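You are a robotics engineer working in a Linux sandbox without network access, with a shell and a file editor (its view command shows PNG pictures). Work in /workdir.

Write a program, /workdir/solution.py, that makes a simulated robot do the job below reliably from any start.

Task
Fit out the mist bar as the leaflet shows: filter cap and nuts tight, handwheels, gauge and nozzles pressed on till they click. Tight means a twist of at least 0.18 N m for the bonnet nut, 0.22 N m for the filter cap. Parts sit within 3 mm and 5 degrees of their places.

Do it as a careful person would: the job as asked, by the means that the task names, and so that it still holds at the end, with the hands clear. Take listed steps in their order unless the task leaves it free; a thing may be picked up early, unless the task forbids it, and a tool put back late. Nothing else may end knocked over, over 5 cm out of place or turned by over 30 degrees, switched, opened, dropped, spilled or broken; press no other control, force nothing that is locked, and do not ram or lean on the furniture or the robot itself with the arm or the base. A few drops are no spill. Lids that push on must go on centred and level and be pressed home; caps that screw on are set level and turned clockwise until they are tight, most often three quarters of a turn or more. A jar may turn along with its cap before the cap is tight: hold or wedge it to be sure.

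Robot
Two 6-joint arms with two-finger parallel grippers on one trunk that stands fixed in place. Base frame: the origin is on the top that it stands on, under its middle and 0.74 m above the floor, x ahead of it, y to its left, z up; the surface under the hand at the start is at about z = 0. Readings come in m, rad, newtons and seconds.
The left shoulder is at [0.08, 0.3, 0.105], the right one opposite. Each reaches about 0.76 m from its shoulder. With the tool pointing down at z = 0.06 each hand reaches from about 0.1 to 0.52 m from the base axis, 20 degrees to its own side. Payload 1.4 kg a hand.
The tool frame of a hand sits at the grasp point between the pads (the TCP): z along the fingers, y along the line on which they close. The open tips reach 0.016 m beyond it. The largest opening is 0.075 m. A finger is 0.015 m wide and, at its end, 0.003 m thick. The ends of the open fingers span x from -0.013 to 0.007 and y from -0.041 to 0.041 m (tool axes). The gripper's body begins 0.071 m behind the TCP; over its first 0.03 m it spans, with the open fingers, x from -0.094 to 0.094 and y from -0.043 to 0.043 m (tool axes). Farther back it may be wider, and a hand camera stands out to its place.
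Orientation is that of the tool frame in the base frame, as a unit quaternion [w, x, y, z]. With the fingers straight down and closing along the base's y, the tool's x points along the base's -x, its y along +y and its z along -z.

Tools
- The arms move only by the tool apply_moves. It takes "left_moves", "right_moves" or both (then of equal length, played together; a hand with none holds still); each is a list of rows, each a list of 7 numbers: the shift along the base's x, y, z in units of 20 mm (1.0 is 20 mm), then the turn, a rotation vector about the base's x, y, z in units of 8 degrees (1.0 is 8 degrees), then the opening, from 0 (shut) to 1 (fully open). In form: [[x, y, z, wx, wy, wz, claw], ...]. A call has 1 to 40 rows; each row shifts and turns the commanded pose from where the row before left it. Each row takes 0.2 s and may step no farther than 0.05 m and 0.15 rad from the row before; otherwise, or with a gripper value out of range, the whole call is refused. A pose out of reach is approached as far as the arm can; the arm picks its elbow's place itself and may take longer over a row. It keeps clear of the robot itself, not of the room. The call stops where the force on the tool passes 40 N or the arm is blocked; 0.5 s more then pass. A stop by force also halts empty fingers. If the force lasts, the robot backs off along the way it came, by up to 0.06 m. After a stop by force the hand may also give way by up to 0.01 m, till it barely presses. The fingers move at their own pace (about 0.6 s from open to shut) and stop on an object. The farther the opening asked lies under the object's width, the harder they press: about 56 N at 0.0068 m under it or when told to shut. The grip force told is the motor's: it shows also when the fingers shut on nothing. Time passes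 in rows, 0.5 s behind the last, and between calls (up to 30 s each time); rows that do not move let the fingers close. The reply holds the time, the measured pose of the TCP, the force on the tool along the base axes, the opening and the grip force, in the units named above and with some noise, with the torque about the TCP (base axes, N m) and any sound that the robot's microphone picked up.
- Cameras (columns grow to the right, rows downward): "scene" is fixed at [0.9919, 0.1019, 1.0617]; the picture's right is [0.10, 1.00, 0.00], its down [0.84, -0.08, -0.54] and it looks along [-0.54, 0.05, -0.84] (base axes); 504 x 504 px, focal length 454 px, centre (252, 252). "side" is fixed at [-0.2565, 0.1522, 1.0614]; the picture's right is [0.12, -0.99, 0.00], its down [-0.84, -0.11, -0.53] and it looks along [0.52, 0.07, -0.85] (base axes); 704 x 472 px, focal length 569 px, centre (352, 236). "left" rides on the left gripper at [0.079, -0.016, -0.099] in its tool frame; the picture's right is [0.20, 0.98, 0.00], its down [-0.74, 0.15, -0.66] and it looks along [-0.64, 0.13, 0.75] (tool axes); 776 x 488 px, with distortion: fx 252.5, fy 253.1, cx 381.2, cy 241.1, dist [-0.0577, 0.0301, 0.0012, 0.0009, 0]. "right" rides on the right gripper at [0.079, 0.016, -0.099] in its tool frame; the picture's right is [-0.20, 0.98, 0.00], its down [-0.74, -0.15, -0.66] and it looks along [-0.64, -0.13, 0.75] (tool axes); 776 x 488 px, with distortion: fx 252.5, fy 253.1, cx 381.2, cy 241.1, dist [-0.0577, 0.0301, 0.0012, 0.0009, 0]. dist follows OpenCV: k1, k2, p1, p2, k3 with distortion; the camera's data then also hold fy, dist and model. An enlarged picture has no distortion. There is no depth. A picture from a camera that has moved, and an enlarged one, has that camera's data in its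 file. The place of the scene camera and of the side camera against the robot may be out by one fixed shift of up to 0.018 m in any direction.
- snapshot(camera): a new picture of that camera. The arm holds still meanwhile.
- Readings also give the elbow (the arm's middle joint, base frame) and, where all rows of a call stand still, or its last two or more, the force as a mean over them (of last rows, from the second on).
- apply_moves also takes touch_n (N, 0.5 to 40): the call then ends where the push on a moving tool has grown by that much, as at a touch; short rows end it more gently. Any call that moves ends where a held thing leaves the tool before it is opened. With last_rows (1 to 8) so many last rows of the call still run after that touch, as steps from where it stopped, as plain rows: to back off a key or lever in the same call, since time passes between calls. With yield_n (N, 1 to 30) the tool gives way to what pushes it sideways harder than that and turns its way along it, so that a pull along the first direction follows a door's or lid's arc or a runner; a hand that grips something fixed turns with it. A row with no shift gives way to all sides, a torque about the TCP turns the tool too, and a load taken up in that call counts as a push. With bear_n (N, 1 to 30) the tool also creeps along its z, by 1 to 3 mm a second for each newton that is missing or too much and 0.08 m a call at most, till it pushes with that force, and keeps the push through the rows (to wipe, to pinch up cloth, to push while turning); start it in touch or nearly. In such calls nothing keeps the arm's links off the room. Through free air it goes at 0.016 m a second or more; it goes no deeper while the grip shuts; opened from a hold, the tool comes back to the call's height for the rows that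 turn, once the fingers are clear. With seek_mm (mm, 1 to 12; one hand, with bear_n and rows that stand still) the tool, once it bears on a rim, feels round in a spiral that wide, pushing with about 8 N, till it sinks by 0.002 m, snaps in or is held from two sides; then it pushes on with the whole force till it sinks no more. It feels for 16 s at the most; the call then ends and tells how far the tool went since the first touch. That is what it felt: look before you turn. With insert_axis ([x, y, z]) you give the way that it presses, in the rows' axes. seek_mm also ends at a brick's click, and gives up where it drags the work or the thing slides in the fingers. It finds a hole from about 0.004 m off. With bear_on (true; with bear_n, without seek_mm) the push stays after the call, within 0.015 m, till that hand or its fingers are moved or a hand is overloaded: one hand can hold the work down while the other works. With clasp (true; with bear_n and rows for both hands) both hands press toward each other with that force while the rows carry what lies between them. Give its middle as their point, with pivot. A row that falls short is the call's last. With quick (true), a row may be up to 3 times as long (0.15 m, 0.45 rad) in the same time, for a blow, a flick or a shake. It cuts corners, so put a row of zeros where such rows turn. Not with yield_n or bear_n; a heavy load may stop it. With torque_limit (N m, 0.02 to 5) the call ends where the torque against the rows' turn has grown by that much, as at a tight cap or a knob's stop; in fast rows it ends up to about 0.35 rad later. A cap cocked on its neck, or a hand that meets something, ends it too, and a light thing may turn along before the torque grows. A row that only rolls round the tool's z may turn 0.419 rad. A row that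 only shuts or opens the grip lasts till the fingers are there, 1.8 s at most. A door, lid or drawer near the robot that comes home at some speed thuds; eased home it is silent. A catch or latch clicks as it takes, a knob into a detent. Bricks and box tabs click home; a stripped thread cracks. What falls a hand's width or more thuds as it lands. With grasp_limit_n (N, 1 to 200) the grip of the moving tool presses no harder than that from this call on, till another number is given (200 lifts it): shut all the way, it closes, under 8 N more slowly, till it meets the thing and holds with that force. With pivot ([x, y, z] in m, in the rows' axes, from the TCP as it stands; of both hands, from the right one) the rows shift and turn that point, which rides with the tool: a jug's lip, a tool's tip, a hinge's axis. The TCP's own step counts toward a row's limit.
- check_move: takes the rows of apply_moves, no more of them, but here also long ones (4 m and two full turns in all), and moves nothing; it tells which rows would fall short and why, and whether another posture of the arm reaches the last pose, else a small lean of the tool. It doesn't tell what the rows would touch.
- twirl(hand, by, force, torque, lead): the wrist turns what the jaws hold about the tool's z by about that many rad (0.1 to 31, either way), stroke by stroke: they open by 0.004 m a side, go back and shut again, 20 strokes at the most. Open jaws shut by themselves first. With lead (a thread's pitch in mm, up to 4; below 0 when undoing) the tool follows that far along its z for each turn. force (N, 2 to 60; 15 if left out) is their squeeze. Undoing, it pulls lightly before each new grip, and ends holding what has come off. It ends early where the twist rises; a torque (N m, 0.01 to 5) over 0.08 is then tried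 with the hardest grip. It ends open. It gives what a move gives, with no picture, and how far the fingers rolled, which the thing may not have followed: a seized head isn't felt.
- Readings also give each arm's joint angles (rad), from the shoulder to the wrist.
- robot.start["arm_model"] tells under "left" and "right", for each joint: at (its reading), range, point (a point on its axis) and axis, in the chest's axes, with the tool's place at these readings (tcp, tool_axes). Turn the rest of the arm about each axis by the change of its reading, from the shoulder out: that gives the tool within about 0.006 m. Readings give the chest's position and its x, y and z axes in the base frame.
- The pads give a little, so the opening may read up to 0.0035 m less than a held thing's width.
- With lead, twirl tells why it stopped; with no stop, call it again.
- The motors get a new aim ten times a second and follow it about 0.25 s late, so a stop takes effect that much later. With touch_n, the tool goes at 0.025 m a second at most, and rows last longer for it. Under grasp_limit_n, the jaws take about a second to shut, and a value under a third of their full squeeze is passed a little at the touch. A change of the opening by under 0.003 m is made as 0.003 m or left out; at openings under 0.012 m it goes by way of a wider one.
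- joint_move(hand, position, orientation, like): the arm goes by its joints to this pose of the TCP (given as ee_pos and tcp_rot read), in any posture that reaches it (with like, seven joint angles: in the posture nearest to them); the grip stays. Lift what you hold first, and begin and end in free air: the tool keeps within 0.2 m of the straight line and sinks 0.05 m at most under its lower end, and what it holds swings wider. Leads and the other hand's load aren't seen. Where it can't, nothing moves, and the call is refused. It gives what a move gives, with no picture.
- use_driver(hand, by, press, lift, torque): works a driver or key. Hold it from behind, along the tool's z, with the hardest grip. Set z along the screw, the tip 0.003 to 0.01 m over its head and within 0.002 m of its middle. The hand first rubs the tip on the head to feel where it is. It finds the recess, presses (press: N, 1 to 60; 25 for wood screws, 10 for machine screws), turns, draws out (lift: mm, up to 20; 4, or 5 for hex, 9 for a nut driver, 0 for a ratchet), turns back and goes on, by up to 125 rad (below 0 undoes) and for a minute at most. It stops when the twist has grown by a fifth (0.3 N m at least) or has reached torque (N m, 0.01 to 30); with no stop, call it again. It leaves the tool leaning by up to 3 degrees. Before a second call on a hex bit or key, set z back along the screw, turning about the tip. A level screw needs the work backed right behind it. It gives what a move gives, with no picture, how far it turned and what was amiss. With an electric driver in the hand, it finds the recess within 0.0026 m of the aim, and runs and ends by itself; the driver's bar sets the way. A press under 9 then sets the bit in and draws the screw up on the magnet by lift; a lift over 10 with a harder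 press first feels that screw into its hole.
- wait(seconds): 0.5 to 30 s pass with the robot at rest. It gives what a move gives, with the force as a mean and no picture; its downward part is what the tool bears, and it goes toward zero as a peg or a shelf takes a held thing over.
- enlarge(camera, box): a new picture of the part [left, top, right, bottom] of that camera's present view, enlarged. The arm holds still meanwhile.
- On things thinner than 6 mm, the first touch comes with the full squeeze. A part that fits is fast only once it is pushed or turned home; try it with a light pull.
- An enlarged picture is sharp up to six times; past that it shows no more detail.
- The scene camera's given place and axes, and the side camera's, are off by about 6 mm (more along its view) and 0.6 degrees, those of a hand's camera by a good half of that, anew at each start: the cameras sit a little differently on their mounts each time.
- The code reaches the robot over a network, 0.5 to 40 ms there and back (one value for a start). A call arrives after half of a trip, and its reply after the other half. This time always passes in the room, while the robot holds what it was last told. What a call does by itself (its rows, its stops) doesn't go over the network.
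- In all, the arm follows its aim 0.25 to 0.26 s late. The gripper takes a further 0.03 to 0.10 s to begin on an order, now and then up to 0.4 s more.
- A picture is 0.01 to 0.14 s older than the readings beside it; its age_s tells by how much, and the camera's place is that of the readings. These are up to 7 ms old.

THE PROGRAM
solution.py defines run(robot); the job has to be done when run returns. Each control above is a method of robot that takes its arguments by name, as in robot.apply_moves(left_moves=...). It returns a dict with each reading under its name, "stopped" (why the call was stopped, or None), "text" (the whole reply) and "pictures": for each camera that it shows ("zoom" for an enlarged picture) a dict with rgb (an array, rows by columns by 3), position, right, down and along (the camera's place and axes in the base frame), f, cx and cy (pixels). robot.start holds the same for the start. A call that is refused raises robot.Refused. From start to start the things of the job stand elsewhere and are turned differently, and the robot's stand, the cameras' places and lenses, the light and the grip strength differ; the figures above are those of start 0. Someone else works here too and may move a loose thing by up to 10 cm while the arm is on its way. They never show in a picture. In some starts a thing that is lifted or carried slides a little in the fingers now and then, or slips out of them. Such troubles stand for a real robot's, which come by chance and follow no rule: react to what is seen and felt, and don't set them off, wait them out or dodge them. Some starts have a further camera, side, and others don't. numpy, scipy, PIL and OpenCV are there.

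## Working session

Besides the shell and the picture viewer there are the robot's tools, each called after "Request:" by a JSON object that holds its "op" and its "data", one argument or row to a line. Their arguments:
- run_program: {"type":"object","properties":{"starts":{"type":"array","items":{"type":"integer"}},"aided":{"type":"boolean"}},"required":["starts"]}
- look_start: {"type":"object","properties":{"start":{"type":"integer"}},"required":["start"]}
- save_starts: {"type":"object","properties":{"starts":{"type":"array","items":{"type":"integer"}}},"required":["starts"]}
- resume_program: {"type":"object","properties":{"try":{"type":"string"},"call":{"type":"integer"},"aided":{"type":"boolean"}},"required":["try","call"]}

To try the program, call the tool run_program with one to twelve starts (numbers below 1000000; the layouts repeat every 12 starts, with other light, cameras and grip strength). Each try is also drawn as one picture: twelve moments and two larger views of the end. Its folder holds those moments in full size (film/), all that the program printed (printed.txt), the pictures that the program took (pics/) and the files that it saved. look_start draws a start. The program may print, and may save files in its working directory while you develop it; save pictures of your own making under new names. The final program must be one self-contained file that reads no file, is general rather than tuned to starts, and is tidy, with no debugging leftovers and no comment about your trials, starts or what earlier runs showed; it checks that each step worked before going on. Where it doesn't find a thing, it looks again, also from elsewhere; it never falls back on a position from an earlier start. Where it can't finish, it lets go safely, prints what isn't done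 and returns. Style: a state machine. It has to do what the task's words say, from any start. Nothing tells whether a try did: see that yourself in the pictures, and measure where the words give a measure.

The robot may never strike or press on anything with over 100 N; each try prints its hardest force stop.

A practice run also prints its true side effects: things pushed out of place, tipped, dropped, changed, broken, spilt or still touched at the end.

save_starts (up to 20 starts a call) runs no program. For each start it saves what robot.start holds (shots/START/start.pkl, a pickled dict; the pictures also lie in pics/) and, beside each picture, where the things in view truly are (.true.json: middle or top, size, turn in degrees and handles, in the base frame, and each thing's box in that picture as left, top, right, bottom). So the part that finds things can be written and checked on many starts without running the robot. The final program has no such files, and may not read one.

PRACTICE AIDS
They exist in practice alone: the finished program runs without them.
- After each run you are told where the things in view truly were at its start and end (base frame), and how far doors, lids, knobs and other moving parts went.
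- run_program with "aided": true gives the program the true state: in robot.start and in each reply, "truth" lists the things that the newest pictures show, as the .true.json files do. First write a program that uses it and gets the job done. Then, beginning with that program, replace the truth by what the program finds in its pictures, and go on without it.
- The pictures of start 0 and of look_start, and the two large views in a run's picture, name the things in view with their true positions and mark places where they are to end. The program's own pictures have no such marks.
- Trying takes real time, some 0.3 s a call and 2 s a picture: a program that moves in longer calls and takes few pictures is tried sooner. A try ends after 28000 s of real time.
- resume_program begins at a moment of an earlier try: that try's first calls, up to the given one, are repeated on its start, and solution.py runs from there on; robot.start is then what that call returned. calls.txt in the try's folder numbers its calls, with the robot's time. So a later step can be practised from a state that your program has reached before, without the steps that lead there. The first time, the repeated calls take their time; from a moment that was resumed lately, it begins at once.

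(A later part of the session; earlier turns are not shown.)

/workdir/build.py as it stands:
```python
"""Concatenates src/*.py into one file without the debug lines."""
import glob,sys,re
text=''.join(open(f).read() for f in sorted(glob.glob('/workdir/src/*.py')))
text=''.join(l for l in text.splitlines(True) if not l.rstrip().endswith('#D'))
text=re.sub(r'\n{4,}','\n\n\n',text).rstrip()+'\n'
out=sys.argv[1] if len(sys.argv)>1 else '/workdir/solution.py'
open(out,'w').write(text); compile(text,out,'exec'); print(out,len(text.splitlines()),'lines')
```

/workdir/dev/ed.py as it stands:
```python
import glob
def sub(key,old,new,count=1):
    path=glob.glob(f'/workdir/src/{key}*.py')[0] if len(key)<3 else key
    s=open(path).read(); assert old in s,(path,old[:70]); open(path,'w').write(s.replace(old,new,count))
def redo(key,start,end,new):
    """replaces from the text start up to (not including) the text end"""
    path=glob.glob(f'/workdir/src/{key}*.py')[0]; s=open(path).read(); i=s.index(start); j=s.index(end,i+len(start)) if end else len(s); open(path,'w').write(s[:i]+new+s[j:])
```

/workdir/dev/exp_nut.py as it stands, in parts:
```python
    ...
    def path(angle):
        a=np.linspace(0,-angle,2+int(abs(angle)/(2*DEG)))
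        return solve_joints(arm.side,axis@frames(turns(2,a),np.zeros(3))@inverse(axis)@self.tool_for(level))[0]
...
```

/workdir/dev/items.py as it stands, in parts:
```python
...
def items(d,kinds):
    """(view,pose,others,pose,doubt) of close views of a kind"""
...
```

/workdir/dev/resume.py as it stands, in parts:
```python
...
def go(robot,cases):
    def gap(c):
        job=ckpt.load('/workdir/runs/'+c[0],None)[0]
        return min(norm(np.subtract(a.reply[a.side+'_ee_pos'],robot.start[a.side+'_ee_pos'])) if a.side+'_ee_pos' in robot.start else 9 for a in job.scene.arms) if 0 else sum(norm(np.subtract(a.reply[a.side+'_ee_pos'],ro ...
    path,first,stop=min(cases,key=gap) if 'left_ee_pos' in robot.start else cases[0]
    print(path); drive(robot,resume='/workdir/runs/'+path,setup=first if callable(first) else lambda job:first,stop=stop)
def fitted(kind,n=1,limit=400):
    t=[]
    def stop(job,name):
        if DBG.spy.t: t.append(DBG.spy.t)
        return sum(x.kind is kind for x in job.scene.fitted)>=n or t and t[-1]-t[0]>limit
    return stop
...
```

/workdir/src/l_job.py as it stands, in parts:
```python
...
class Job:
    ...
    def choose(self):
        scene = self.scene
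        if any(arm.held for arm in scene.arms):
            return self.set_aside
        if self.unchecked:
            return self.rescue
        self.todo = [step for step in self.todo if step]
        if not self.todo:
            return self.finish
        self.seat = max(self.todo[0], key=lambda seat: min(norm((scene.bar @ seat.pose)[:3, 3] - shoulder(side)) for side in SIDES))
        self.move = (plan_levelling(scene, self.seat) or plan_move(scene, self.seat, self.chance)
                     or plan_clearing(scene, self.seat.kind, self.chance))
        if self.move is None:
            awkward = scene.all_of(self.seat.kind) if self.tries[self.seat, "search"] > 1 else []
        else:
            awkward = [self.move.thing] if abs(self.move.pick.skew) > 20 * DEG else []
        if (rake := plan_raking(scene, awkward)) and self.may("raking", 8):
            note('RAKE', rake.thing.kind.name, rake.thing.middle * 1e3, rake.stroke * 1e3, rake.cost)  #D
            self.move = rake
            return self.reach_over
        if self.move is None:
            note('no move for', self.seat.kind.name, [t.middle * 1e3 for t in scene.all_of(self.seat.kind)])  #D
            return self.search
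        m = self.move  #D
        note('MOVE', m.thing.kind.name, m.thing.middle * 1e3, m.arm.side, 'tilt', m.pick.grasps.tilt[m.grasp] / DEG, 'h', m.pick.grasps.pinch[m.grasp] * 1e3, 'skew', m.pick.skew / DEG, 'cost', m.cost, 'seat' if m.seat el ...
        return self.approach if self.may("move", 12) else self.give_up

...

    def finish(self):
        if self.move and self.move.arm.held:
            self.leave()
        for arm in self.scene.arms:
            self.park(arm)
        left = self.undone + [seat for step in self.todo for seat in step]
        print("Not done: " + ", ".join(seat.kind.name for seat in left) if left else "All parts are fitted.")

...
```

```bash
cd /workdir && for d in runs/070_*; do echo $d; grep -a -E "RAKE|NOW|pushed|drawn|NOT THERE|NO WAY|CRASH|cut short|Error" $d/log.txt | cut -c1-150; done
```

```text
runs/070_start111
72 t172 RAKE blue nozzle [564. -781.6 9.1] [-97.2 23. 4.5] r 0.704 [-48.7 11.5 0. ] 1 -0.732 beyond 25 pitch 39
94 t199 pushed [1. -0.9 1.8]
97 t210 drawn [-41.9 15.3 1.2] of [-48.7 11.5 0. ]
100 t213 NOW [525.2 -765.4 9.1] [-97.6 21.1 4.5] True
100 t213 RAKE blue nozzle [525.2 -765.4 9.1] [-97.6 21.1 4.5] r 0.665 [-19.5 4.2 0. ] 1 4.78 beyond 25 pitch 39
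121 t231 pushed [1.7 0.2 0.2]
123 t236 drawn [-12. 5.2 0.1] of [-19.5 4.2 0. ]
126 t239 NOW [517.3 -761.4 9.1] [-96.1 27.1 4.3] True
126 t239 RAKE bonnet nut [549.6 -690.3 8. ] [0.1 -0. 100. ] r 0.634 [-46.9 37.4 0. ] 1 -1.72 beyond 25 pitch 39
147 t257 pushed [0.5 -0.9 1.7]
150 t268 drawn [-46.8 36.5 2.1] of [-46.9 37.4 0. ]
153 t271 NOW [504.3 -655.9 8. ] [0.4 0.1 100. ] True
153 t271 RAKE bonnet nut [504.3 -655.9 8. ] [0.4 0.1 100. ] r 0.577 [-15.6 12.5 0. ] 1 7.09 beyond 15 pitch 39
176 t289 pushed [0.1 -0.8 2.5]
178 t293 drawn [-15.1 11.4 1.9] of [-15.6 12.5 0. ]
181 t296 NOW [489.4 -644.8 8. ] [0.4 -0.1 100. ] True
runs/070_start113
67 t176 RAKE orange nozzle [749.4 -297.1 9.1] [-99.4 10.1 4.5] r 0.696 [-29.8 3. 0. ] 1 6.44 beyond 15 pitch 39
91 t208 pushed [0.4 -0.2 2.8]
94 t218 drawn [-26.7 2.5 3.2] of [-29.8 3. 0. ]
97 t220 NOW [725.1 -290.3 9.1] [-99.3 10.5 4.7] True
97 t220 RAKE orange nozzle [725.1 -290.3 9.1] [-99.3 10.5 4.7] r 0.672 [-9.9 1.1 0. ] 1 11.1 beyond 15 pitch 39
120 t240 pushed [0.9 -0.1 2.4]
122 t243 drawn [-6.5 1.7 2.4] of [-9.9 1.1 0. ]
125 t246 NOW [722.8 -289.3 9.1] [-99.4 9.9 4.2] True
125 t246 RAKE orange nozzle [646. -530.  9.1] [-55.1 -83.4 4.5] r 0.637 [-50.1 33. 0. ] 0.5 -1.19 beyond 45 pitch 30
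164 t287 pushed [1.2 -0.6 3.6]
167 t297 drawn [-45.8 30.4 9.2] of [-50.1 33. 0. ]
170 t300 NOW [626.9 -516.6 9.1] [-45.1 -89.2 4.5] True
170 t300 RAKE orange nozzle [626.9 -516.6 9.1] [-45.1 -89.2 4.5] r 0.614 [-50. 25.2 0. ] 0.5 -0.96 beyond 35 pitch 33
215 t335 pushed [2.7 -3.4 5.7]
217 t343 drawn [-44.8 21.5 10.7] of [-50. 25.2 0. ]
220 t346 NOW [599.6 -504.1 9.1] [-40.7 -91.2 4.5] True
220 t346 RAKE blue nozzle [570.6 -194.3 9.1] [-93.2 36. 4.5] r 0.53 [-0. 0. 0.] 1 inf beyond 3 pitch 18
runs/070_start116
73 t170 RAKE orange nozzle [578.4 -721.6 9.1] [99. -13.3 4.5] r 0.675 [-19.8 2.7 -0. ] 1 4.62 beyond 25 pitch 39
94 t197 pushed [-0.9 1.5 -0.4]
96 t203 drawn [-14.5 7.9 -1.9] of [-19.8 2.7 -0. ]
99 t206 NOW [562.5 -719.8 9.1] [99.8 -4.4 4.6] True
99 t206 RAKE orange nozzle [562.5 -719.8 9.1] [99.8 -4.4 4.6] r 0.662 [-10. 0.4 -0. ] 1 7.2 beyond 25 pitch 39
120 t224 pushed [-0.9 0.8 -2.7]
122 t228 drawn [-6.1 2.1 -4.2] of [-10. 0.4 -0. ]
125 t231 NOW [555.9 -718.5 9.1] [99.8 5.2 4.5] True
125 t231 RAKE handwheel [623.1 7.8 7.5] [0.5 -0.2 100. ] r 0.642 [-71. 36.9 0. ] 1 -2.5 beyond 25 pitch 39
171 t278 pushed [3. -0.8 5.7]
174 t290 drawn [-65.6 33.8 8. ] of [-71. 36.9 0. ]
177 t293 NOW [566.6 39.9 7.5] [0.2 -0. 100. ] True
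177 t293 RAKE orange nozzle [476.7 -735.3 9.1] [50.8 86. 4.5] r 0.61 [-0. 0. 0.] 0.5 inf beyond 3 pitch 18
177 t293 RAKE bonnet nut [563. -618.3 8. ] [0. 0.1 100. ] r 0.603 [-50.7 32.1 0. ] 1 0.433 beyond 15 pitch 39
201 t322 pushed [0.2 -1.6 1.4]
204 t331 drawn [-49.2 29.4 3. ] of [-50.7 32.1 0. ]
207 t334 NOW [515.9 -588.1 8. ] [0.1 -0.1 100. ] True
207 t334 RAKE orange nozzle [476.7 -735.3 9.1] [50.8 86. 4.5] r 0.61 [-0. 0. 0.] 0.5 inf beyond 3 pitch 18
```

```bash
cd /workdir/dev && python - <<'E'
from ed import *
sub('l','''        if not self.todo:
            return self.finish
''','''        if not self.todo:
            return self.second_round if self.undone and self.may("second round", 1, self) else self.finish
''')
sub('l','''    def finish(self):''','''    def second_round(self):
        """Comes back to the seats that were left out, now that the bench is clearer."""
        self.todo = [[seat for seat in step if seat in self.undone] for step in STEPS]
        self.tries = collections.Counter({key: count for key, count in self.tries.items() if key[0] not in self.undone})
        self.undone, self.scene.unseen = [], np.ones(len(CELLS))
        for arm in self.scene.arms:
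            arm.failures = [(tool, weight / 3) for tool, weight in arm.failures]
        return self.choose

    def finish(self):''')
E
cat > /workdir/solution.py <<'E'
import sys; sys.path.insert(0,'/workdir/dev')
from resume import *
def run(robot):
    go(robot,[('067_start116/c0513_start_thread.pkl',None,fitted(NUT,1,600))])
E
```

```text
(no output)
```

Request:
{"op": "resume_program", "data": {
  "try": "067_start116",
  "call": 513
}}

```text
start 116: the program ran to its end; ended at 1079 s after 73 calls; force stops 0; side effects: none; picture: runs/071_start116/film.png
truly, at the start (base frame, m): valve cartridge middle [0.222, -0.463, 0.029], turned 147.0 degrees; valve cartridge middle [0.096, -0.535, 0.029], turned 169.0 degrees; valve cartridge middle [0.26, -0.598, 0.029], turned -17.0 degrees; valve cartridge middle [0.444, -0.808, 0.029], turned 102.0 degrees; filter screen middle [0.472, -0.162, 0.031], turned 75.0 degrees; sealing ring middle [0.424, -0.023, 0.031], turned -98.0 degrees; bonnet nut middle [0.273, -0.335, 0.008], turned -163.0 degrees; red handwheel middle [0.15, 0.012, 0.008], turned 20.0 degrees; blue mist nozzle middle [0.478, -0.469, 0.009], turned -60.0 degrees; bonnet nut middle [0.177, -0.358, 0.008], turned -7.0 degrees; red handwheel middle [0.487, -0.244, 0.008], turned 141.0 degrees; orange mist nozzle middle [0.495, -0.737, 0.009], turned -95.0 degrees; bonnet nut middle [0.568, -0.614, 0.008], turned -163.0 degrees; red handwheel middle [0.298, 0.086, 0.008], turned 86.0 degrees; orange mist nozzle middle [0.584, -0.718, 0.009], turned 173.0 degrees; bonnet nut middle [0.167, -0.58, 0.008], turned 122.0 degrees
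truly, at the end (base frame, m): valve cartridge middle [0.35, -0.43, 0.07], turned -73.0 degrees; valve cartridge middle [0.35, -0.5, 0.07], turned 47.0 degrees; valve cartridge middle [0.35, -0.359, 0.07], turned 2.0 degrees; valve cartridge middle [0.35, -0.29, 0.07], turned 93.0 degrees; filter screen middle [0.35, -0.155, 0.071], turned 5.0 degrees; sealing ring middle [0.351, -0.154, 0.069], turned -118.0 degrees; bonnet nut middle [0.273, -0.335, 0.008], turned -163.0 degrees; red handwheel middle [0.15, 0.012, 0.008], turned 20.0 degrees; blue mist nozzle middle [0.478, -0.469, 0.009], turned -60.0 degrees; bonnet nut middle [0.35, -0.5, 0.065], turned 141.0 degrees; red handwheel middle [0.487, -0.244, 0.008], turned 141.0 degrees; orange mist nozzle middle [0.495, -0.737, 0.009], turned -95.0 degrees; bonnet nut middle [0.568, -0.614, 0.008], turned -163.0 degrees; red handwheel middle [0.298, 0.086, 0.008], turned 86.0 degrees; orange mist nozzle middle [0.584, -0.718, 0.009], turned 173.0 degrees; bonnet nut middle [0.167, -0.58, 0.008], turned 122.0 degrees
067_start116/c0513_start_thread.pkl
```

```bash
cd /workdir && head -8 runs/071_start116/log.txt | cut -c1-150; tail -14 runs/071_start116/log.txt | cut -c1-150; python build.py; python -c "import solution" && wc solution.py; grep -n "note(\|shot(\|#D" solution.py
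```

```text
513 t0 > start_thread
513 t0 thread 7.01 ahead 0 behind 10
513 t0 thread 7.01 ahead 220 behind 10
517 t901 > screw
518 t903 twist 30 went 29.5 sum 29.5 [0.4 0.5 6. -0.6 2.5] read 0.02  
518 t903 > screw
519 t906 twist 30 went 29.6 sum 59.1 [0.4 -0.3 5.7 -0.1 4.5] read 0.02  
519 t906 > screw
577 t1066 twist 15 went 12.6 sum 1.08e+03 [1.3 0.4 2.9 -18.5 6. ] read 0.35  
577 t1066 > tighten
582 t1073 twist 8 went 4.92 sum 1.09e+03 [-0.8 0.7 0.7 -7.9 2. ] read 0.46  
582 t1073 > release
585 t1079 > inspect
586 t1079 seat 0.72 46 [-0.6 1.6 0.4]
586 t1079 fitted 1 0.597 69 [0.2 0.2 1.8 -15. -7.6 -0.1]
586 t1079 fitted 4 0.668 75.3 [0.4 0.2 2.5 -58.9 16.6 0. ]
586 t1079 fitted 8 0.649 75.9 [0.7 0.6 2.4 18. -54.1 -0.1]
586 t1079 INSPECT bonnet nut felt True seen True [-0.2 0.4 2.5] [-3.4 0.9] 
586 t1079 > accept
586 t1079 FITTED bonnet nut
586 t1079 > choose
586 t1079 real 233 robot 231 cpu 3
/workdir/solution.py 2989 lines
  2989  20737 165058 solution.py
```

```bash
cd /workdir && rm -rf dev/src_run72 && cp -r src dev/src_run72 && cp solution.py dev/built_run72.py
```

```text
(no output)
```

Request:
{"op": "run_program", "data": {
  "starts": [120,121,122,123,124,125,126,127,128,129,130,131]
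}}

```text
start 120: the program ran to its end; ended at 2732 s after 1452 calls; force stops 0; side effects: none; picture: runs/072_start120/film.png
truly, at the start (base frame, m): valve cartridge middle [0.51, 0.036, 0.029], turned -9.0 degrees; valve cartridge middle [0.272, 0.087, 0.029], turned 44.0 degrees; valve cartridge middle [0.351, -0.147, 0.029], turned -65.0 degrees; valve cartridge middle [0.368, -0.069, 0.029], turned 32.0 degrees; filter screen middle [0.367, 0.513, 0.031], turned -134.0 degrees; sealing ring middle [0.75, 0.312, 0.031], turned -146.0 degrees; bonnet nut middle [0.292, 0.164, 0.008], turned -31.0 degrees; red handwheel middle [0.285, 0.283, 0.008], turned 165.0 degrees; blue mist nozzle middle [0.189, 0.042, 0.009], turned 128.0 degrees; bonnet nut middle [0.221, 0.127, 0.008], turned 142.0 degrees; red handwheel middle [0.522, 0.398, 0.008], turned 20.0 degrees; orange mist nozzle middle [0.415, -0.02, 0.009], turned -139.0 degrees; bonnet nut middle [0.155, -0.032, 0.008], turned -79.0 degrees; red handwheel middle [0.428, 0.277, 0.008], turned 141.0 degrees; orange mist nozzle middle [0.22, -0.012, 0.009], turned -20.0 degrees; bonnet nut middle [0.136, 0.209, 0.008], turned 161.0 degrees
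truly, at the end (base frame, m): valve cartridge middle [0.367, 0.085, 0.069], turned -10.0 degrees; valve cartridge middle [0.467, 0.184, 0.069], turned 63.0 degrees; valve cartridge middle [0.318, 0.035, 0.069], turned -144.0 degrees; filter screen middle [0.563, 0.279, 0.071], turned 165.0 degrees; sealing ring middle [0.562, 0.28, 0.069], turned -125.0 degrees; bonnet nut middle [0.467, 0.184, 0.065], turned -29.0 degrees; red handwheel middle [0.367, 0.085, 0.096], turned 84.0 degrees; blue mist nozzle middle [0.513, 0.137, 0.076], turned 59.0 degrees; bonnet nut middle [0.417, 0.134, 0.065], turned -131.0 degrees; red handwheel middle [0.417, 0.135, 0.096], turned 90.0 degrees; orange mist nozzle middle [0.414, 0.038, 0.076], turned 59.0 degrees; bonnet nut middle [0.368, 0.085, 0.065], turned -117.0 degrees; red handwheel middle [0.467, 0.184, 0.096], turned 131.0 degrees; orange mist nozzle middle [0.464, 0.088, 0.075], turned -169.0 degrees; bonnet nut middle [0.318, 0.035, 0.065], turned 177.0 degrees; red handwheel middle [0.318, 0.035, 0.096], turned 104.0 degrees
All parts are fitted.

start 121: the program ran to its end; ended at 2610 s after 1361 calls; force stops 0; side effects: none; picture: runs/072_start121/film.png
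truly, at the start (base frame, m): valve cartridge middle [0.2, -0.006, 0.029], turned -45.0 degrees; valve cartridge middle [0.048, 0.174, 0.029], turned 9.0 degrees; valve cartridge middle [0.561, -0.036, 0.029], turned 59.0 degrees; valve cartridge middle [0.462, 0.116, 0.029], turned 135.0 degrees; filter screen middle [0.453, 0.348, 0.031], turned -111.0 degrees; sealing ring middle [0.364, 0.656, 0.031], turned -108.0 degrees; bonnet nut middle [0.107, 0.502, 0.008], turned -53.0 degrees; red handwheel middle [0.152, 0.436, 0.008], turned -156.0 degrees; blue mist nozzle middle [0.432, 0.266, 0.009], turned 8.0 degrees; bonnet nut middle [0.154, 0.345, 0.008], turned 50.0 degrees; red handwheel middle [0.433, 0.192, 0.008], turned 68.0 degrees; orange mist nozzle middle [0.349, -0.174, 0.009], turned -1.0 degrees; bonnet nut middle [0.19, 0.06, 0.008], turned -3.0 degrees; red handwheel middle [0.143, 0.269, 0.008], turned 159.0 degrees; orange mist nozzle middle [0.485, -0.005, 0.009], turned -147.0 degrees; bonnet nut middle [0.219, 0.204, 0.008], turned -130.0 degrees
truly, at the end (base frame, m): valve cartridge middle [0.3, 0.15, 0.069], turned 135.0 degrees; valve cartridge middle [0.3, 0.36, 0.069], turned -12.0 degrees; valve cartridge middle [0.3, 0.29, 0.069], turned 38.0 degrees; valve cartridge middle [0.3, 0.22, 0.069], turned -146.0 degrees; filter screen middle [0.299, 0.495, 0.071], turned -130.0 degrees; sealing ring middle [0.301, 0.495, 0.069], turned -124.0 degrees; bonnet nut middle [0.3, 0.36, 0.065], turned -48.0 degrees; red handwheel middle [0.3, 0.15, 0.096], turned -95.0 degrees; blue mist nozzle middle [0.366, 0.36, 0.075], turned -110.0 degrees; bonnet nut middle [0.3, 0.29, 0.065], turned 24.0 degrees; red handwheel middle [0.3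, 0.36, 0.096], turned -123.0 degrees; orange mist nozzle middle [0.366, 0.22, 0.075], turned 120.0 degrees; bonnet nut middle [0.3, 0.15, 0.065], turned 132.0 degrees; red handwheel middle [0.3, 0.29, 0.096], turned -111.0 degrees; orange mist nozzle middle [0.366, 0.29, 0.076], turned 19.0 degrees; bonnet nut middle [0.3, 0.22, 0.065], turned 33.0 degrees
All parts are fitted.

start 122: the program ran to its end; ended at 2885 s after 1583 calls; force stops 0; side effects: none; picture: runs/072_start122/film.png
truly, at the start (base frame, m): valve cartridge middle [0.284, 0.063, 0.029], turned -126.0 degrees; valve cartridge middle [0.319, 0.256, 0.029], turned 96.0 degrees; valve cartridge middle [0.162, 0.28, 0.029], turned -30.0 degrees; valve cartridge middle [0.335, -0.136, 0.029], turned 169.0 degrees; filter screen middle [0.408, 0.315, 0.031], turned 56.0 degrees; sealing ring middle [0.799, 0.322, 0.031], turned -110.0 degrees; bonnet nut middle [0.478, 0.099, 0.008], turned 24.0 degrees; red handwheel middle [0.223, 0.31, 0.008], turned -119.0 degrees; blue mist nozzle middle [0.208, 0.2, 0.009], turned -161.0 degrees; bonnet nut middle [0.339, 0.377, 0.008], turned 104.0 degrees; red handwheel middle [0.526, 0.422, 0.008], turned 2.0 degrees; orange mist nozzle middle [0.138, 0.074, 0.009], turned -78.0 degrees; bonnet nut middle [0.133, 0.228, 0.008], turned -44.0 degrees; red handwheel middle [0.441, 0.507, 0.008], turned -172.0 degrees; orange mist nozzle middle [0.236, 0.094, 0.009], turned 88.0 degrees; bonnet nut middle [0.316, -0.247, 0.008], turned 138.0 degrees
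truly, at the end (base frame, m): valve cartridge middle [0.467, 0.255, 0.069], turned -17.0 degrees; valve cartridge middle [0.417, 0.205, 0.069], turned 145.0 degrees; valve cartridge middle [0.318, 0.106, 0.069], turned 159.0 degrees; valve cartridge middle [0.368, 0.156, 0.069], turned -111.0 degrees; filter screen middle [0.562, 0.35, 0.071], turned 44.0 degrees; sealing ring middle [0.563, 0.35, 0.069], turned -168.0 degrees; bonnet nut middle [0.417, 0.205, 0.065], turned 171.0 degrees; red handwheel middle [0.417, 0.205, 0.096], turned 160.0 degrees; blue mist nozzle middle [0.514, 0.208, 0.075], turned -47.0 degrees; bonnet nut middle [0.467, 0.255, 0.065], turned 28.0 degrees; red handwheel middle [0.368, 0.156, 0.096], turned 162.0 degrees; orange mist nozzle middle [0.414, 0.109, 0.075], turned 10.0 degrees; bonnet nut middle [0.368, 0.156, 0.065], turned 8.0 degrees; red handwheel middle [0.467, 0.255, 0.096], turned 48.0 degrees; orange mist nozzle middle [0.464, 0.159, 0.075], turned 17.0 degrees; bonnet nut middle [0.318, 0.106, 0.065], turned 164.0 degrees
All parts are fitted.

start 123: the program ran to its end; ended at 2459 s after 1310 calls; force stops 0; side effects: none; picture: runs/072_start123/film.png
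truly, at the start (base frame, m): valve cartridge middle [0.494, -0.529, 0.029], turned 173.0 degrees; valve cartridge middle [0.34, -0.651, 0.029], turned 0.0 degrees; valve cartridge middle [0.314, -0.561, 0.029], turned -149.0 degrees; valve cartridge middle [0.25, -0.559, 0.029], turned -121.0 degrees; filter screen middle [0.571, -0.01, 0.031], turned 50.0 degrees; sealing ring middle [0.433, -0.03, 0.031], turned -88.0 degrees; bonnet nut middle [0.348, -0.049, 0.008], turned -43.0 degrees; red handwheel middle [0.11, -0.456, 0.008], turned 112.0 degrees; blue mist nozzle middle [0.278, -0.413, 0.014], turned -180.0 degrees; bonnet nut middle [0.122, -0.169, 0.008], turned -6.0 degrees; red handwheel middle [0.148, -0.039, 0.008], turned -177.0 degrees; orange mist nozzle middle [0.467, -0.401, 0.009], turned 25.0 degrees; bonnet nut middle [0.274, -0.634, 0.008], turned 93.0 degrees; red handwheel middle [0.242, -0.271, 0.008], turned 74.0 degrees; orange mist nozzle middle [0.133, -0.583, 0.009], turned -20.0 degrees; bonnet nut middle [0.566, -0.681, 0.008], turned -5.0 degrees
truly, at the end (base frame, m): valve cartridge middle [0.35, -0.36, 0.069], turned 93.0 degrees; valve cartridge middle [0.35, -0.29, 0.069], turned -4.0 degrees; valve cartridge middle [0.35, -0.5, 0.069], turned -50.0 degrees; valve cartridge middle [0.35, -0.43, 0.069], turned -112.0 degrees; filter screen middle [0.349, -0.156, 0.071], turned 39.0 degrees; sealing ring middle [0.351, -0.155, 0.069], turned -28.0 degrees; bonnet nut middle [0.35, -0.5, 0.065], turned -50.0 degrees; red handwheel middle [0.35, -0.43, 0.096], turned -158.0 degrees; blue mist nozzle middle [0.415, -0.5, 0.075], turned 75.0 degrees; bonnet nut middle [0.35, -0.36, 0.065], turned -55.0 degrees; red handwheel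 middle [0.35, -0.5, 0.096], turned -97.0 degrees; orange mist nozzle middle [0.416, -0.36, 0.075], turned 125.0 degrees; bonnet nut middle [0.35, -0.43, 0.065], turned 68.0 degrees; red handwheel middle [0.35, -0.36, 0.096], turned 34.0 degrees; orange mist nozzle middle [0.415, -0.431, 0.075], turned 89.0 degrees; bonnet nut middle [0.35, -0.29, 0.065], turned 84.0 degrees
All parts are fitted.

start 124: the program ran to its end; ended at 2489 s after 1364 calls; force stops 0; side effects: none; picture: runs/072_start124/film.png
truly, at the start (base frame, m): valve cartridge middle [0.202, -0.336, 0.029], turned 117.0 degrees; valve cartridge middle [0.501, -0.397, 0.029], turned -178.0 degrees; valve cartridge middle [0.535, -0.657, 0.029], turned 101.0 degrees; valve cartridge middle [0.301, -0.402, 0.029], turned 169.0 degrees; filter screen middle [0.413, 0.181, 0.031], turned 62.0 degrees; sealing ring middle [0.489, 0.089, 0.031], turned -86.0 degrees; bonnet nut middle [0.143, -0.137, 0.008], turned 55.0 degrees; red handwheel middle [0.393, 0.063, 0.008], turned -86.0 degrees; blue mist nozzle middle [0.506, -0.546, 0.009], turned -3.0 degrees; bonnet nut middle [0.494, -0.301, 0.008], turned 102.0 degrees; red handwheel middle [0.252, -0.146, 0.008], turned -125.0 degrees; orange mist nozzle middle [0.546, -0.707, 0.009], turned 1.0 degrees; bonnet nut middle [0.126, -0.425, 0.008], turned -139.0 degrees; red handwheel middle [0.135, 0.032, 0.008], turned 37.0 degrees; orange mist nozzle middle [0.546, -0.538, 0.009], turned 85.0 degrees; bonnet nut middle [0.266, -0.531, 0.008], turned -1.0 degrees
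truly, at the end (base frame, m): valve cartridge middle [0.35, -0.19, 0.069], turned -74.0 degrees; valve cartridge middle [0.349, -0.26, 0.069], turned -122.0 degrees; valve cartridge middle [0.35, -0.329, 0.069], turned -169.0 degrees; valve cartridge middle [0.35, -0.4, 0.069], turned -1.0 degrees; filter screen middle [0.35, -0.054, 0.071], turned 113.0 degrees; sealing ring middle [0.35, -0.056, 0.069], turned -105.0 degrees; bonnet nut middle [0.35, -0.4, 0.065], turned 88.0 degrees; red handwheel middle [0.349, -0.26, 0.096], turned 45.0 degrees; blue mist nozzle middle [0.416, -0.4, 0.075], turned 55.0 degrees; bonnet nut middle [0.35, -0.33, 0.065], turned 57.0 degrees; red handwheel middle [0.35, -0.4, 0.096], turned 165.0 degrees; orange mist nozzle middle [0.416, -0.26, 0.075], turned 92.0 degrees; bonnet nut middle [0.35, -0.26, 0.065], turned -57.0 degrees; red handwheel middle [0.35, -0.19, 0.096], turned 145.0 degrees; orange mist nozzle middle [0.417, -0.329, 0.075], turned -179.0 degrees; bonnet nut middle [0.35, -0.19, 0.065], turned 73.0 degrees
All parts are fitted.

start 125: the program ran to its end; ended at 2767 s after 1561 calls; force stops 0; side effects: none; picture: runs/072_start125/film.png
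truly, at the start (base frame, m): valve cartridge middle [0.827, -0.26, 0.029], turned -66.0 degrees; valve cartridge middle [0.784, -0.233, 0.029], turned -40.0 degrees; valve cartridge middle [0.622, -0.259, 0.029], turned 180.0 degrees; valve cartridge middle [0.58, -0.438, 0.029], turned -50.0 degrees; filter screen middle [0.364, 0.257, 0.031], turned 72.0 degrees; sealing ring middle [0.175, 0.059, 0.031], turned -45.0 degrees; bonnet nut middle [0.31, -0.515, 0.008], turned 113.0 degrees; red handwheel middle [0.204, -0.199, 0.008], turned 28.0 degrees; blue mist nozzle middle [0.397, -0.565, 0.009], turned -48.0 degrees; bonnet nut middle [0.364, -0.368, 0.008], turned 94.0 degrees; red handwheel middle [0.341, -0.277, 0.008], turned -55.0 degrees; orange mist nozzle middle [0.75, -0.285, 0.009], turned -4.0 degrees; bonnet nut middle [0.405, -0.311, 0.008], turned 47.0 degrees; red handwheel middle [0.261, -0.239, 0.008], turned -106.0 degrees; orange mist nozzle middle [0.652, -0.519, 0.009], turned 55.0 degrees; bonnet nut middle [0.42, -0.471, 0.008], turned 13.0 degrees
truly, at the end (base frame, m): valve cartridge middle [0.381, -0.17, 0.069], turned 50.0 degrees; valve cartridge middle [0.431, -0.219, 0.07], turned 38.0 degrees; valve cartridge middle [0.481, -0.269, 0.069], turned 169.0 degrees; valve cartridge middle [0.53, -0.318, 0.069], turned -11.0 degrees; filter screen middle [0.287, -0.075, 0.071], turned 13.0 degrees; sealing ring middle [0.285, -0.074, 0.069], turned -14.0 degrees; bonnet nut middle [0.53, -0.318, 0.065], turned -143.0 degrees; red handwheel middle [0.431, -0.219, 0.096], turned -12.0 degrees; blue mist nozzle middle [0.577, -0.272, 0.075], turned -161.0 degrees; bonnet nut middle [0.431, -0.219, 0.065], turned 48.0 degrees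; red handwheel middle [0.481, -0.269, 0.096], turned -35.0 degrees; orange mist nozzle middle [0.528, -0.222, 0.075], turned 112.0 degrees; bonnet nut middle [0.382, -0.17, 0.065], turned -80.0 degrees; red handwheel middle [0.53, -0.318, 0.096], turned 174.0 degrees; orange mist nozzle middle [0.478, -0.172, 0.075], turned -134.0 degrees; bonnet nut middle [0.481, -0.269, 0.065], turned 105.0 degrees
All parts are fitted.

start 126: the program ran to its end; ended at 2436 s after 1273 calls; force stops 0; side effects: none; picture: runs/072_start126/film.png
truly, at the start (base frame, m): valve cartridge middle [0.599, -0.626, 0.029], turned -43.0 degrees; valve cartridge middle [0.284, -0.382, 0.029], turned -150.0 degrees; valve cartridge middle [0.33, -0.638, 0.029], turned 156.0 degrees; valve cartridge middle [0.484, -0.582, 0.029], turned -95.0 degrees; filter screen middle [0.513, -0.147, 0.031], turned -178.0 degrees; sealing ring middle [0.459, 0.061, 0.031], turned -103.0 degrees; bonnet nut middle [0.256, -0.275, 0.008], turned 88.0 degrees; red handwheel middle [0.143, -0.08, 0.008], turned -80.0 degrees; blue mist nozzle middle [0.139, -0.43, 0.009], turned -106.0 degrees; bonnet nut middle [0.204, -0.087, 0.008], turned -101.0 degrees; red handwheel middle [0.261, -0.189, 0.008], turned 118.0 degrees; orange mist nozzle middle [0.577, -0.509, 0.009], turned 42.0 degrees; bonnet nut middle [0.257, -0.462, 0.008], turned 171.0 degrees; red handwheel middle [0.184, -0.204, 0.008], turned -121.0 degrees; orange mist nozzle middle [0.463, -0.364, 0.009], turned -81.0 degrees; bonnet nut middle [0.214, -0.549, 0.008], turned -21.0 degrees
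truly, at the end (base frame, m): valve cartridge middle [0.35, -0.33, 0.069], turned 26.0 degrees; valve cartridge middle [0.35, -0.19, 0.069], turned -60.0 degrees; valve cartridge middle [0.35, -0.4, 0.069], turned 15.0 degrees; valve cartridge middle [0.35, -0.26, 0.069], turned -26.0 degrees; filter screen middle [0.35, -0.054, 0.071], turned -138.0 degrees; sealing ring middle [0.351, -0.056, 0.069], turned -51.0 degrees; bonnet nut middle [0.35, -0.33, 0.065], turned -98.0 degrees; red handwheel middle [0.35, -0.33, 0.096], turned 0.0 degrees; blue mist nozzle middle [0.416, -0.189, 0.075], turned -79.0 degrees; bonnet nut middle [0.35, -0.19, 0.065], turned -158.0 degrees; red handwheel middle [0.35, -0.4, 0.096], turned 88.0 degrees; orange mist nozzle middle [0.416, -0.26, 0.075], turned -89.0 degrees; bonnet nut middle [0.35, -0.4, 0.065], turned -113.0 degrees; red handwheel middle [0.35, -0.26, 0.096], turned -41.0 degrees; orange mist nozzle middle [0.416, -0.33, 0.075], turned -163.0 degrees; bonnet nut middle [0.35, -0.26, 0.065], turned 55.0 degrees
All parts are fitted.

start 127: the program ran to its end; ended at 2552 s after 1390 calls; force stops 0; side effects: none; picture: runs/072_start127/film.png
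truly, at the start (base frame, m): valve cartridge middle [0.101, -0.128, 0.029], turned -15.0 degrees; valve cartridge middle [0.154, 0.329, 0.029], turned 69.0 degrees; valve cartridge middle [0.193, -0.214, 0.029], turned -123.0 degrees; valve cartridge middle [0.071, 0.05, 0.029], turned 124.0 degrees; filter screen middle [0.618, 0.424, 0.031], turned -125.0 degrees; sealing ring middle [0.759, 0.355, 0.031], turned -121.0 degrees; bonnet nut middle [0.29, 0.309, 0.008], turned -180.0 degrees; red handwheel middle [0.377, 0.292, 0.008], turned -45.0 degrees; blue mist nozzle middle [0.262, 0.088, 0.009], turned -128.0 degrees; bonnet nut middle [0.367, 0.387, 0.008], turned 121.0 degrees; red handwheel middle [0.485, 0.459, 0.008], turned -150.0 degrees; orange mist nozzle middle [0.386, -0.136, 0.009], turned 38.0 degrees; bonnet nut middle [0.163, 0.17, 0.008], turned 61.0 degrees; red handwheel middle [0.418, 0.344, 0.008], turned -175.0 degrees; orange mist nozzle middle [0.327, -0.131, 0.009], turned -177.0 degrees; bonnet nut middle [0.165, 0.253, 0.008], turned 30.0 degrees
truly, at the end (base frame, m): valve cartridge middle [0.318, 0.106, 0.069], turned -163.0 degrees; valve cartridge middle [0.368, 0.156, 0.069], turned -58.0 degrees; filter screen middle [0.564, 0.35, 0.071], turned -124.0 degrees; sealing ring middle [0.562, 0.349, 0.069], turned -151.0 degrees; bonnet nut middle [0.417, 0.205, 0.065], turned -104.0 degrees; red handwheel middle [0.417, 0.205, 0.096], turned 155.0 degrees; blue mist nozzle middle [0.513, 0.208, 0.075], turned -129.0 degrees; bonnet nut middle [0.467, 0.255, 0.065], turned -176.0 degrees; red handwheel middle [0.467, 0.255, 0.096], turned -180.0 degrees; orange mist nozzle middle [0.415, 0.11, 0.075], turned -89.0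 degrees; bonnet nut middle [0.368, 0.156, 0.065], turned 143.0 degrees; red handwheel middle [0.368, 0.156, 0.096], turned 44.0 degrees; orange mist nozzle middle [0.464, 0.159, 0.075], turned -109.0 degrees; bonnet nut middle [0.318, 0.106, 0.065], turned 33.0 degrees; red handwheel middle [0.318, 0.106, 0.096], turned -1.0 degrees; blue mist nozzle middle [0.365, 0.059, 0.075], turned 48.0 degrees
All parts are fitted.

start 128: the program ran to its end; ended at 2564 s after 1415 calls; force stops 0; side effects: none; picture: runs/072_start128/film.png
truly, at the start (base frame, m): valve cartridge middle [0.222, -0.463, 0.029], turned 147.0 degrees; valve cartridge middle [0.096, -0.535, 0.029], turned 169.0 degrees; valve cartridge middle [0.26, -0.598, 0.029], turned -17.0 degrees; valve cartridge middle [0.444, -0.808, 0.029], turned 102.0 degrees; filter screen middle [0.472, -0.162, 0.031], turned 75.0 degrees; sealing ring middle [0.424, -0.023, 0.031], turned -98.0 degrees; bonnet nut middle [0.273, -0.335, 0.008], turned -163.0 degrees; red handwheel middle [0.15, 0.012, 0.008], turned 20.0 degrees; blue mist nozzle middle [0.478, -0.469, 0.009], turned -60.0 degrees; bonnet nut middle [0.177, -0.358, 0.008], turned -7.0 degrees; red handwheel middle [0.487, -0.244, 0.008], turned 141.0 degrees; orange mist nozzle middle [0.495, -0.737, 0.009], turned -95.0 degrees; bonnet nut middle [0.568, -0.614, 0.008], turned -163.0 degrees; red handwheel middle [0.298, 0.086, 0.008], turned 86.0 degrees; orange mist nozzle middle [0.584, -0.718, 0.009], turned 173.0 degrees; bonnet nut middle [0.167, -0.58, 0.008], turned 122.0 degrees
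truly, at the end (base frame, m): valve cartridge middle [0.35, -0.5, 0.069], turned 6.0 degrees; valve cartridge middle [0.35, -0.43, 0.069], turned 29.0 degrees; valve cartridge middle [0.35, -0.36, 0.069], turned -8.0 degrees; valve cartridge middle [0.35, -0.29, 0.069], turned -178.0 degrees; filter screen middle [0.349, -0.154, 0.071], turned 57.0 degrees; sealing ring middle [0.35, -0.156, 0.069], turned -83.0 degrees; bonnet nut middle [0.35, -0.36, 0.065], turned 24.0 degrees; red handwheel middle [0.35, -0.43, 0.096], turned 100.0 degrees; blue mist nozzle middle [0.416, -0.29, 0.075], turned -117.0 degrees; bonnet nut middle [0.35, -0.43, 0.065], turned 147.0 degrees; red handwheel middle [0.35, -0.36, 0.096], turned 62.0 degrees; orange mist nozzle middle [0.416, -0.43, 0.075], turned -179.0 degrees; bonnet nut middle [0.35, -0.29, 0.065], turned -91.0 degrees; red handwheel middle [0.35, -0.5, 0.096], turned -165.0 degrees; orange mist nozzle middle [0.416, -0.36, 0.075], turned 122.0 degrees; bonnet nut middle [0.35, -0.5, 0.065], turned -83.0 degrees
All parts are fitted.

start 129: the program ran to its end; ended at 2570 s after 1335 calls; force stops 0; side effects: none; picture: runs/072_start129/film.png
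truly, at the start (base frame, m): valve cartridge middle [0.384, -0.153, 0.029], turned -43.0 degrees; valve cartridge middle [0.394, 0.234, 0.029], turned 125.0 degrees; valve cartridge middle [0.082, 0.158, 0.029], turned -159.0 degrees; valve cartridge middle [0.365, -0.301, 0.029], turned 148.0 degrees; filter screen middle [0.558, 0.094, 0.031], turned 51.0 degrees; sealing ring middle [0.798, 0.234, 0.031], turned -120.0 degrees; bonnet nut middle [0.518, 0.035, 0.008], turned -80.0 degrees; red handwheel middle [0.476, 0.441, 0.008], turned -150.0 degrees; blue mist nozzle middle [0.408, -0.029, 0.009], turned -63.0 degrees; bonnet nut middle [0.417, 0.299, 0.008], turned 157.0 degrees; red handwheel middle [0.348, 0.345, 0.008], turned 79.0 degrees; orange mist nozzle middle [0.148, 0.053, 0.009], turned 142.0 degrees; bonnet nut middle [0.212, 0.102, 0.008], turned -9.0 degrees; red handwheel middle [0.324, 0.17, 0.008], turned -31.0 degrees; orange mist nozzle middle [0.231, 0.018, 0.04], turned 116.0 degrees; bonnet nut middle [0.314, 0.277, 0.008], turned 45.0 degrees
truly, at the end (base frame, m): valve cartridge middle [0.318, 0.035, 0.07], turned -24.0 degrees; valve cartridge middle [0.467, 0.184, 0.069], turned 135.0 degrees; filter screen middle [0.563, 0.279, 0.072], turned 22.0 degrees; sealing ring middle [0.562, 0.28, 0.069], turned -179.0 degrees; bonnet nut middle [0.318, 0.035, 0.065], turned -48.0 degrees; red handwheel middle [0.368, 0.085, 0.096], turned 161.0 degrees; blue mist nozzle middle [0.365, -0.011, 0.075], turned -129.0 degrees; bonnet nut middle [0.467, 0.184, 0.065], turned 141.0 degrees; red handwheel middle [0.467, 0.184, 0.096], turned 99.0 degrees; orange mist nozzle middle [0.415, 0.038, 0.075], turned -79.0 degrees; bonnet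 nut middle [0.417, 0.134, 0.065], turned -18.0 degrees; red handwheel middle [0.417, 0.135, 0.096], turned -31.0 degrees; orange mist nozzle middle [0.464, 0.088, 0.075], turned 135.0 degrees; bonnet nut middle [0.368, 0.085, 0.065], turned -172.0 degrees; red handwheel middle [0.318, 0.035, 0.096], turned -121.0 degrees; blue mist nozzle middle [0.513, 0.137, 0.075], turned -124.0 degrees
All parts are fitted.

start 130: the program ran to its end; ended at 2619 s after 1425 calls; force stops 0; side effects: none; picture: runs/072_start130/film.png
truly, at the start (base frame, m): valve cartridge middle [0.7, -0.412, 0.029], turned 56.0 degrees; valve cartridge middle [0.752, -0.185, 0.029], turned -97.0 degrees; valve cartridge middle [0.652, -0.185, 0.029], turned 162.0 degrees; valve cartridge middle [0.526, -0.428, 0.029], turned 13.0 degrees; filter screen middle [0.226, -0.071, 0.031], turned 14.0 degrees; sealing ring middle [0.288, 0.163, 0.031], turned -32.0 degrees; bonnet nut middle [0.377, -0.192, 0.008], turned 129.0 degrees; red handwheel middle [0.222, -0.195, 0.008], turned -174.0 degrees; blue mist nozzle middle [0.575, -0.105, 0.009], turned -24.0 degrees; bonnet nut middle [0.441, -0.462, 0.008], turned 90.0 degrees; red handwheel middle [0.394, -0.349, 0.008], turned 123.0 degrees; orange mist nozzle middle [0.573, -0.479, 0.009], turned 163.0 degrees; bonnet nut middle [0.455, -0.314, 0.008], turned -30.0 degrees; red handwheel middle [0.151, -0.025, 0.008], turned -7.0 degrees; orange mist nozzle middle [0.578, -0.319, 0.009], turned -126.0 degrees; bonnet nut middle [0.285, -0.288, 0.008], turned -156.0 degrees
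truly, at the end (base frame, m): valve cartridge middle [0.431, -0.149, 0.069], turned 76.0 degrees; valve cartridge middle [0.382, -0.099, 0.069], turned -128.0 degrees; valve cartridge middle [0.481, -0.198, 0.069], turned 163.0 degrees; valve cartridge middle [0.531, -0.248, 0.069], turned 53.0 degrees; sealing ring middle [0.286, -0.004, 0.069], turned -56.0 degrees; bonnet nut middle [0.53, -0.247, 0.065], turned 121.0 degrees; red handwheel middle [0.481, -0.198, 0.096], turned 87.0 degrees; blue mist nozzle middle [0.429, -0.052, 0.075], turned -91.0 degrees; bonnet nut middle [0.481, -0.198, 0.065], turned 73.0 degrees; red handwheel middle [0.431, -0.149, 0.096], turned 74.0 degrees; orange mist nozzle middle [0.479, -0.101, 0.075], turned -134.0 degrees; bonnet nut middle [0.431, -0.148, 0.065], turned 43.0 degrees; red handwheel middle [0.531, -0.248, 0.096], turned -47.0 degrees; orange mist nozzle middle [0.528, -0.151, 0.075], turned -107.0 degrees; bonnet nut middle [0.382, -0.099, 0.065], turned -62.0 degrees; red handwheel middle [0.382, -0.099, 0.096], turned 114.0 degrees
All parts are fitted.

start 131: the program ran to its end; ended at 2706 s after 1430 calls; force stops 0; side effects: none; picture: runs/072_start131/film.png
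truly, at the start (base frame, m): valve cartridge middle [0.347, -0.313, 0.029], turned 34.0 degrees; valve cartridge middle [0.522, -0.421, 0.029], turned 149.0 degrees; valve cartridge middle [0.802, -0.44, 0.029], turned -35.0 degrees; valve cartridge middle [0.682, -0.376, 0.029], turned 36.0 degrees; filter screen middle [0.234, 0.168, 0.031], turned -73.0 degrees; sealing ring middle [0.186, 0.042, 0.031], turned -46.0 degrees; bonnet nut middle [0.294, -0.46, 0.008], turned 163.0 degrees; red handwheel middle [0.182, -0.299, 0.008], turned -64.0 degrees; blue mist nozzle middle [0.543, -0.333, 0.009], turned -66.0 degrees; bonnet nut middle [0.314, -0.543, 0.008], turned 20.0 degrees; red handwheel middle [0.207, -0.211, 0.008], turned 20.0 degrees; orange mist nozzle middle [0.66, -0.264, 0.009], turned -159.0 degrees; bonnet nut middle [0.297, -0.354, 0.008], turned -164.0 degrees; red handwheel middle [-0.068, -0.072, 0.008], turned -148.0 degrees; orange mist nozzle middle [0.442, -0.403, 0.009], turned -78.0 degrees; bonnet nut middle [0.463, -0.161, 0.008], turned 66.0 degrees
truly, at the end (base frame, m): valve cartridge middle [0.459, -0.318, 0.069], turned -15.0 degrees; valve cartridge middle [0.41, -0.269, 0.069], turned 157.0 degrees; valve cartridge middle [0.311, -0.17, 0.069], turned 100.0 degrees; valve cartridge middle [0.361, -0.219, 0.069], turned 65.0 degrees; filter screen middle [0.216, -0.073, 0.071], turned 176.0 degrees; sealing ring middle [0.215, -0.075, 0.069], turned -96.0 degrees; bonnet nut middle [0.361, -0.219, 0.065], turned -77.0 degrees; red handwheel middle [0.41, -0.269, 0.096], turned 77.0 degrees; blue mist nozzle middle [0.358, -0.123, 0.076], turned -137.0 degrees; bonnet nut middle [0.41, -0.269, 0.065], turned 147.0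 degrees; red handwheel middle [0.459, -0.318, 0.096], turned -160.0 degrees; orange mist nozzle middle [0.408, -0.172, 0.075], turned -125.0 degrees; bonnet nut middle [0.46, -0.318, 0.065], turned -81.0 degrees; red handwheel middle [0.361, -0.219, 0.096], turned 32.0 degrees; orange mist nozzle middle [0.457, -0.222, 0.075], turned 93.0 degrees; bonnet nut middle [0.311, -0.17, 0.065], turned 39.0 degrees
All parts are fitted.
```

```bash
cd /workdir && cmp solution.py dev/built_run72.py && echo same && wc -l solution.py && cd dev && cat ends.py && python ends.py 072
```

```text
same
2989 solution.py
"""ends.py RUN: the end view of each try, cropped round the handwheels"""
import sys,glob,numpy as np,cv2
tiles=[]
for d in sorted(glob.glob(f'/workdir/runs/{sys.argv[1]}_start*'),key=lambda s:int(s.split('start')[-1])):
    im=cv2.imread(sorted(glob.glob(d+'/film/*.png'))[-1]); b,g,r=im.astype(int).transpose(2,0,1)
    red=(r>140)&(g<0.42*r)&(b<0.45*r)
    y,x=np.nonzero(red); cy,cx=(int(np.median(y)),int(np.median(x))) if len(y) else (200,320)
    c=cv2.getRectSubPix(im,(130,120),(cx,cy-8)); c=cv2.resize(c,None,fx=3,fy=3,interpolation=cv2.INTER_CUBIC)
    cv2.putText(c,d.split('start')[-1],(4,22),0,0.8,(0,255,255),2); tiles.append(c)
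while len(tiles)%4: tiles.append(0*tiles[0])
cv2.imwrite('/workdir/v/m.png',np.vstack([np.hstack(tiles[i:i+4]) for i in range(0,len(tiles),4)]))
```

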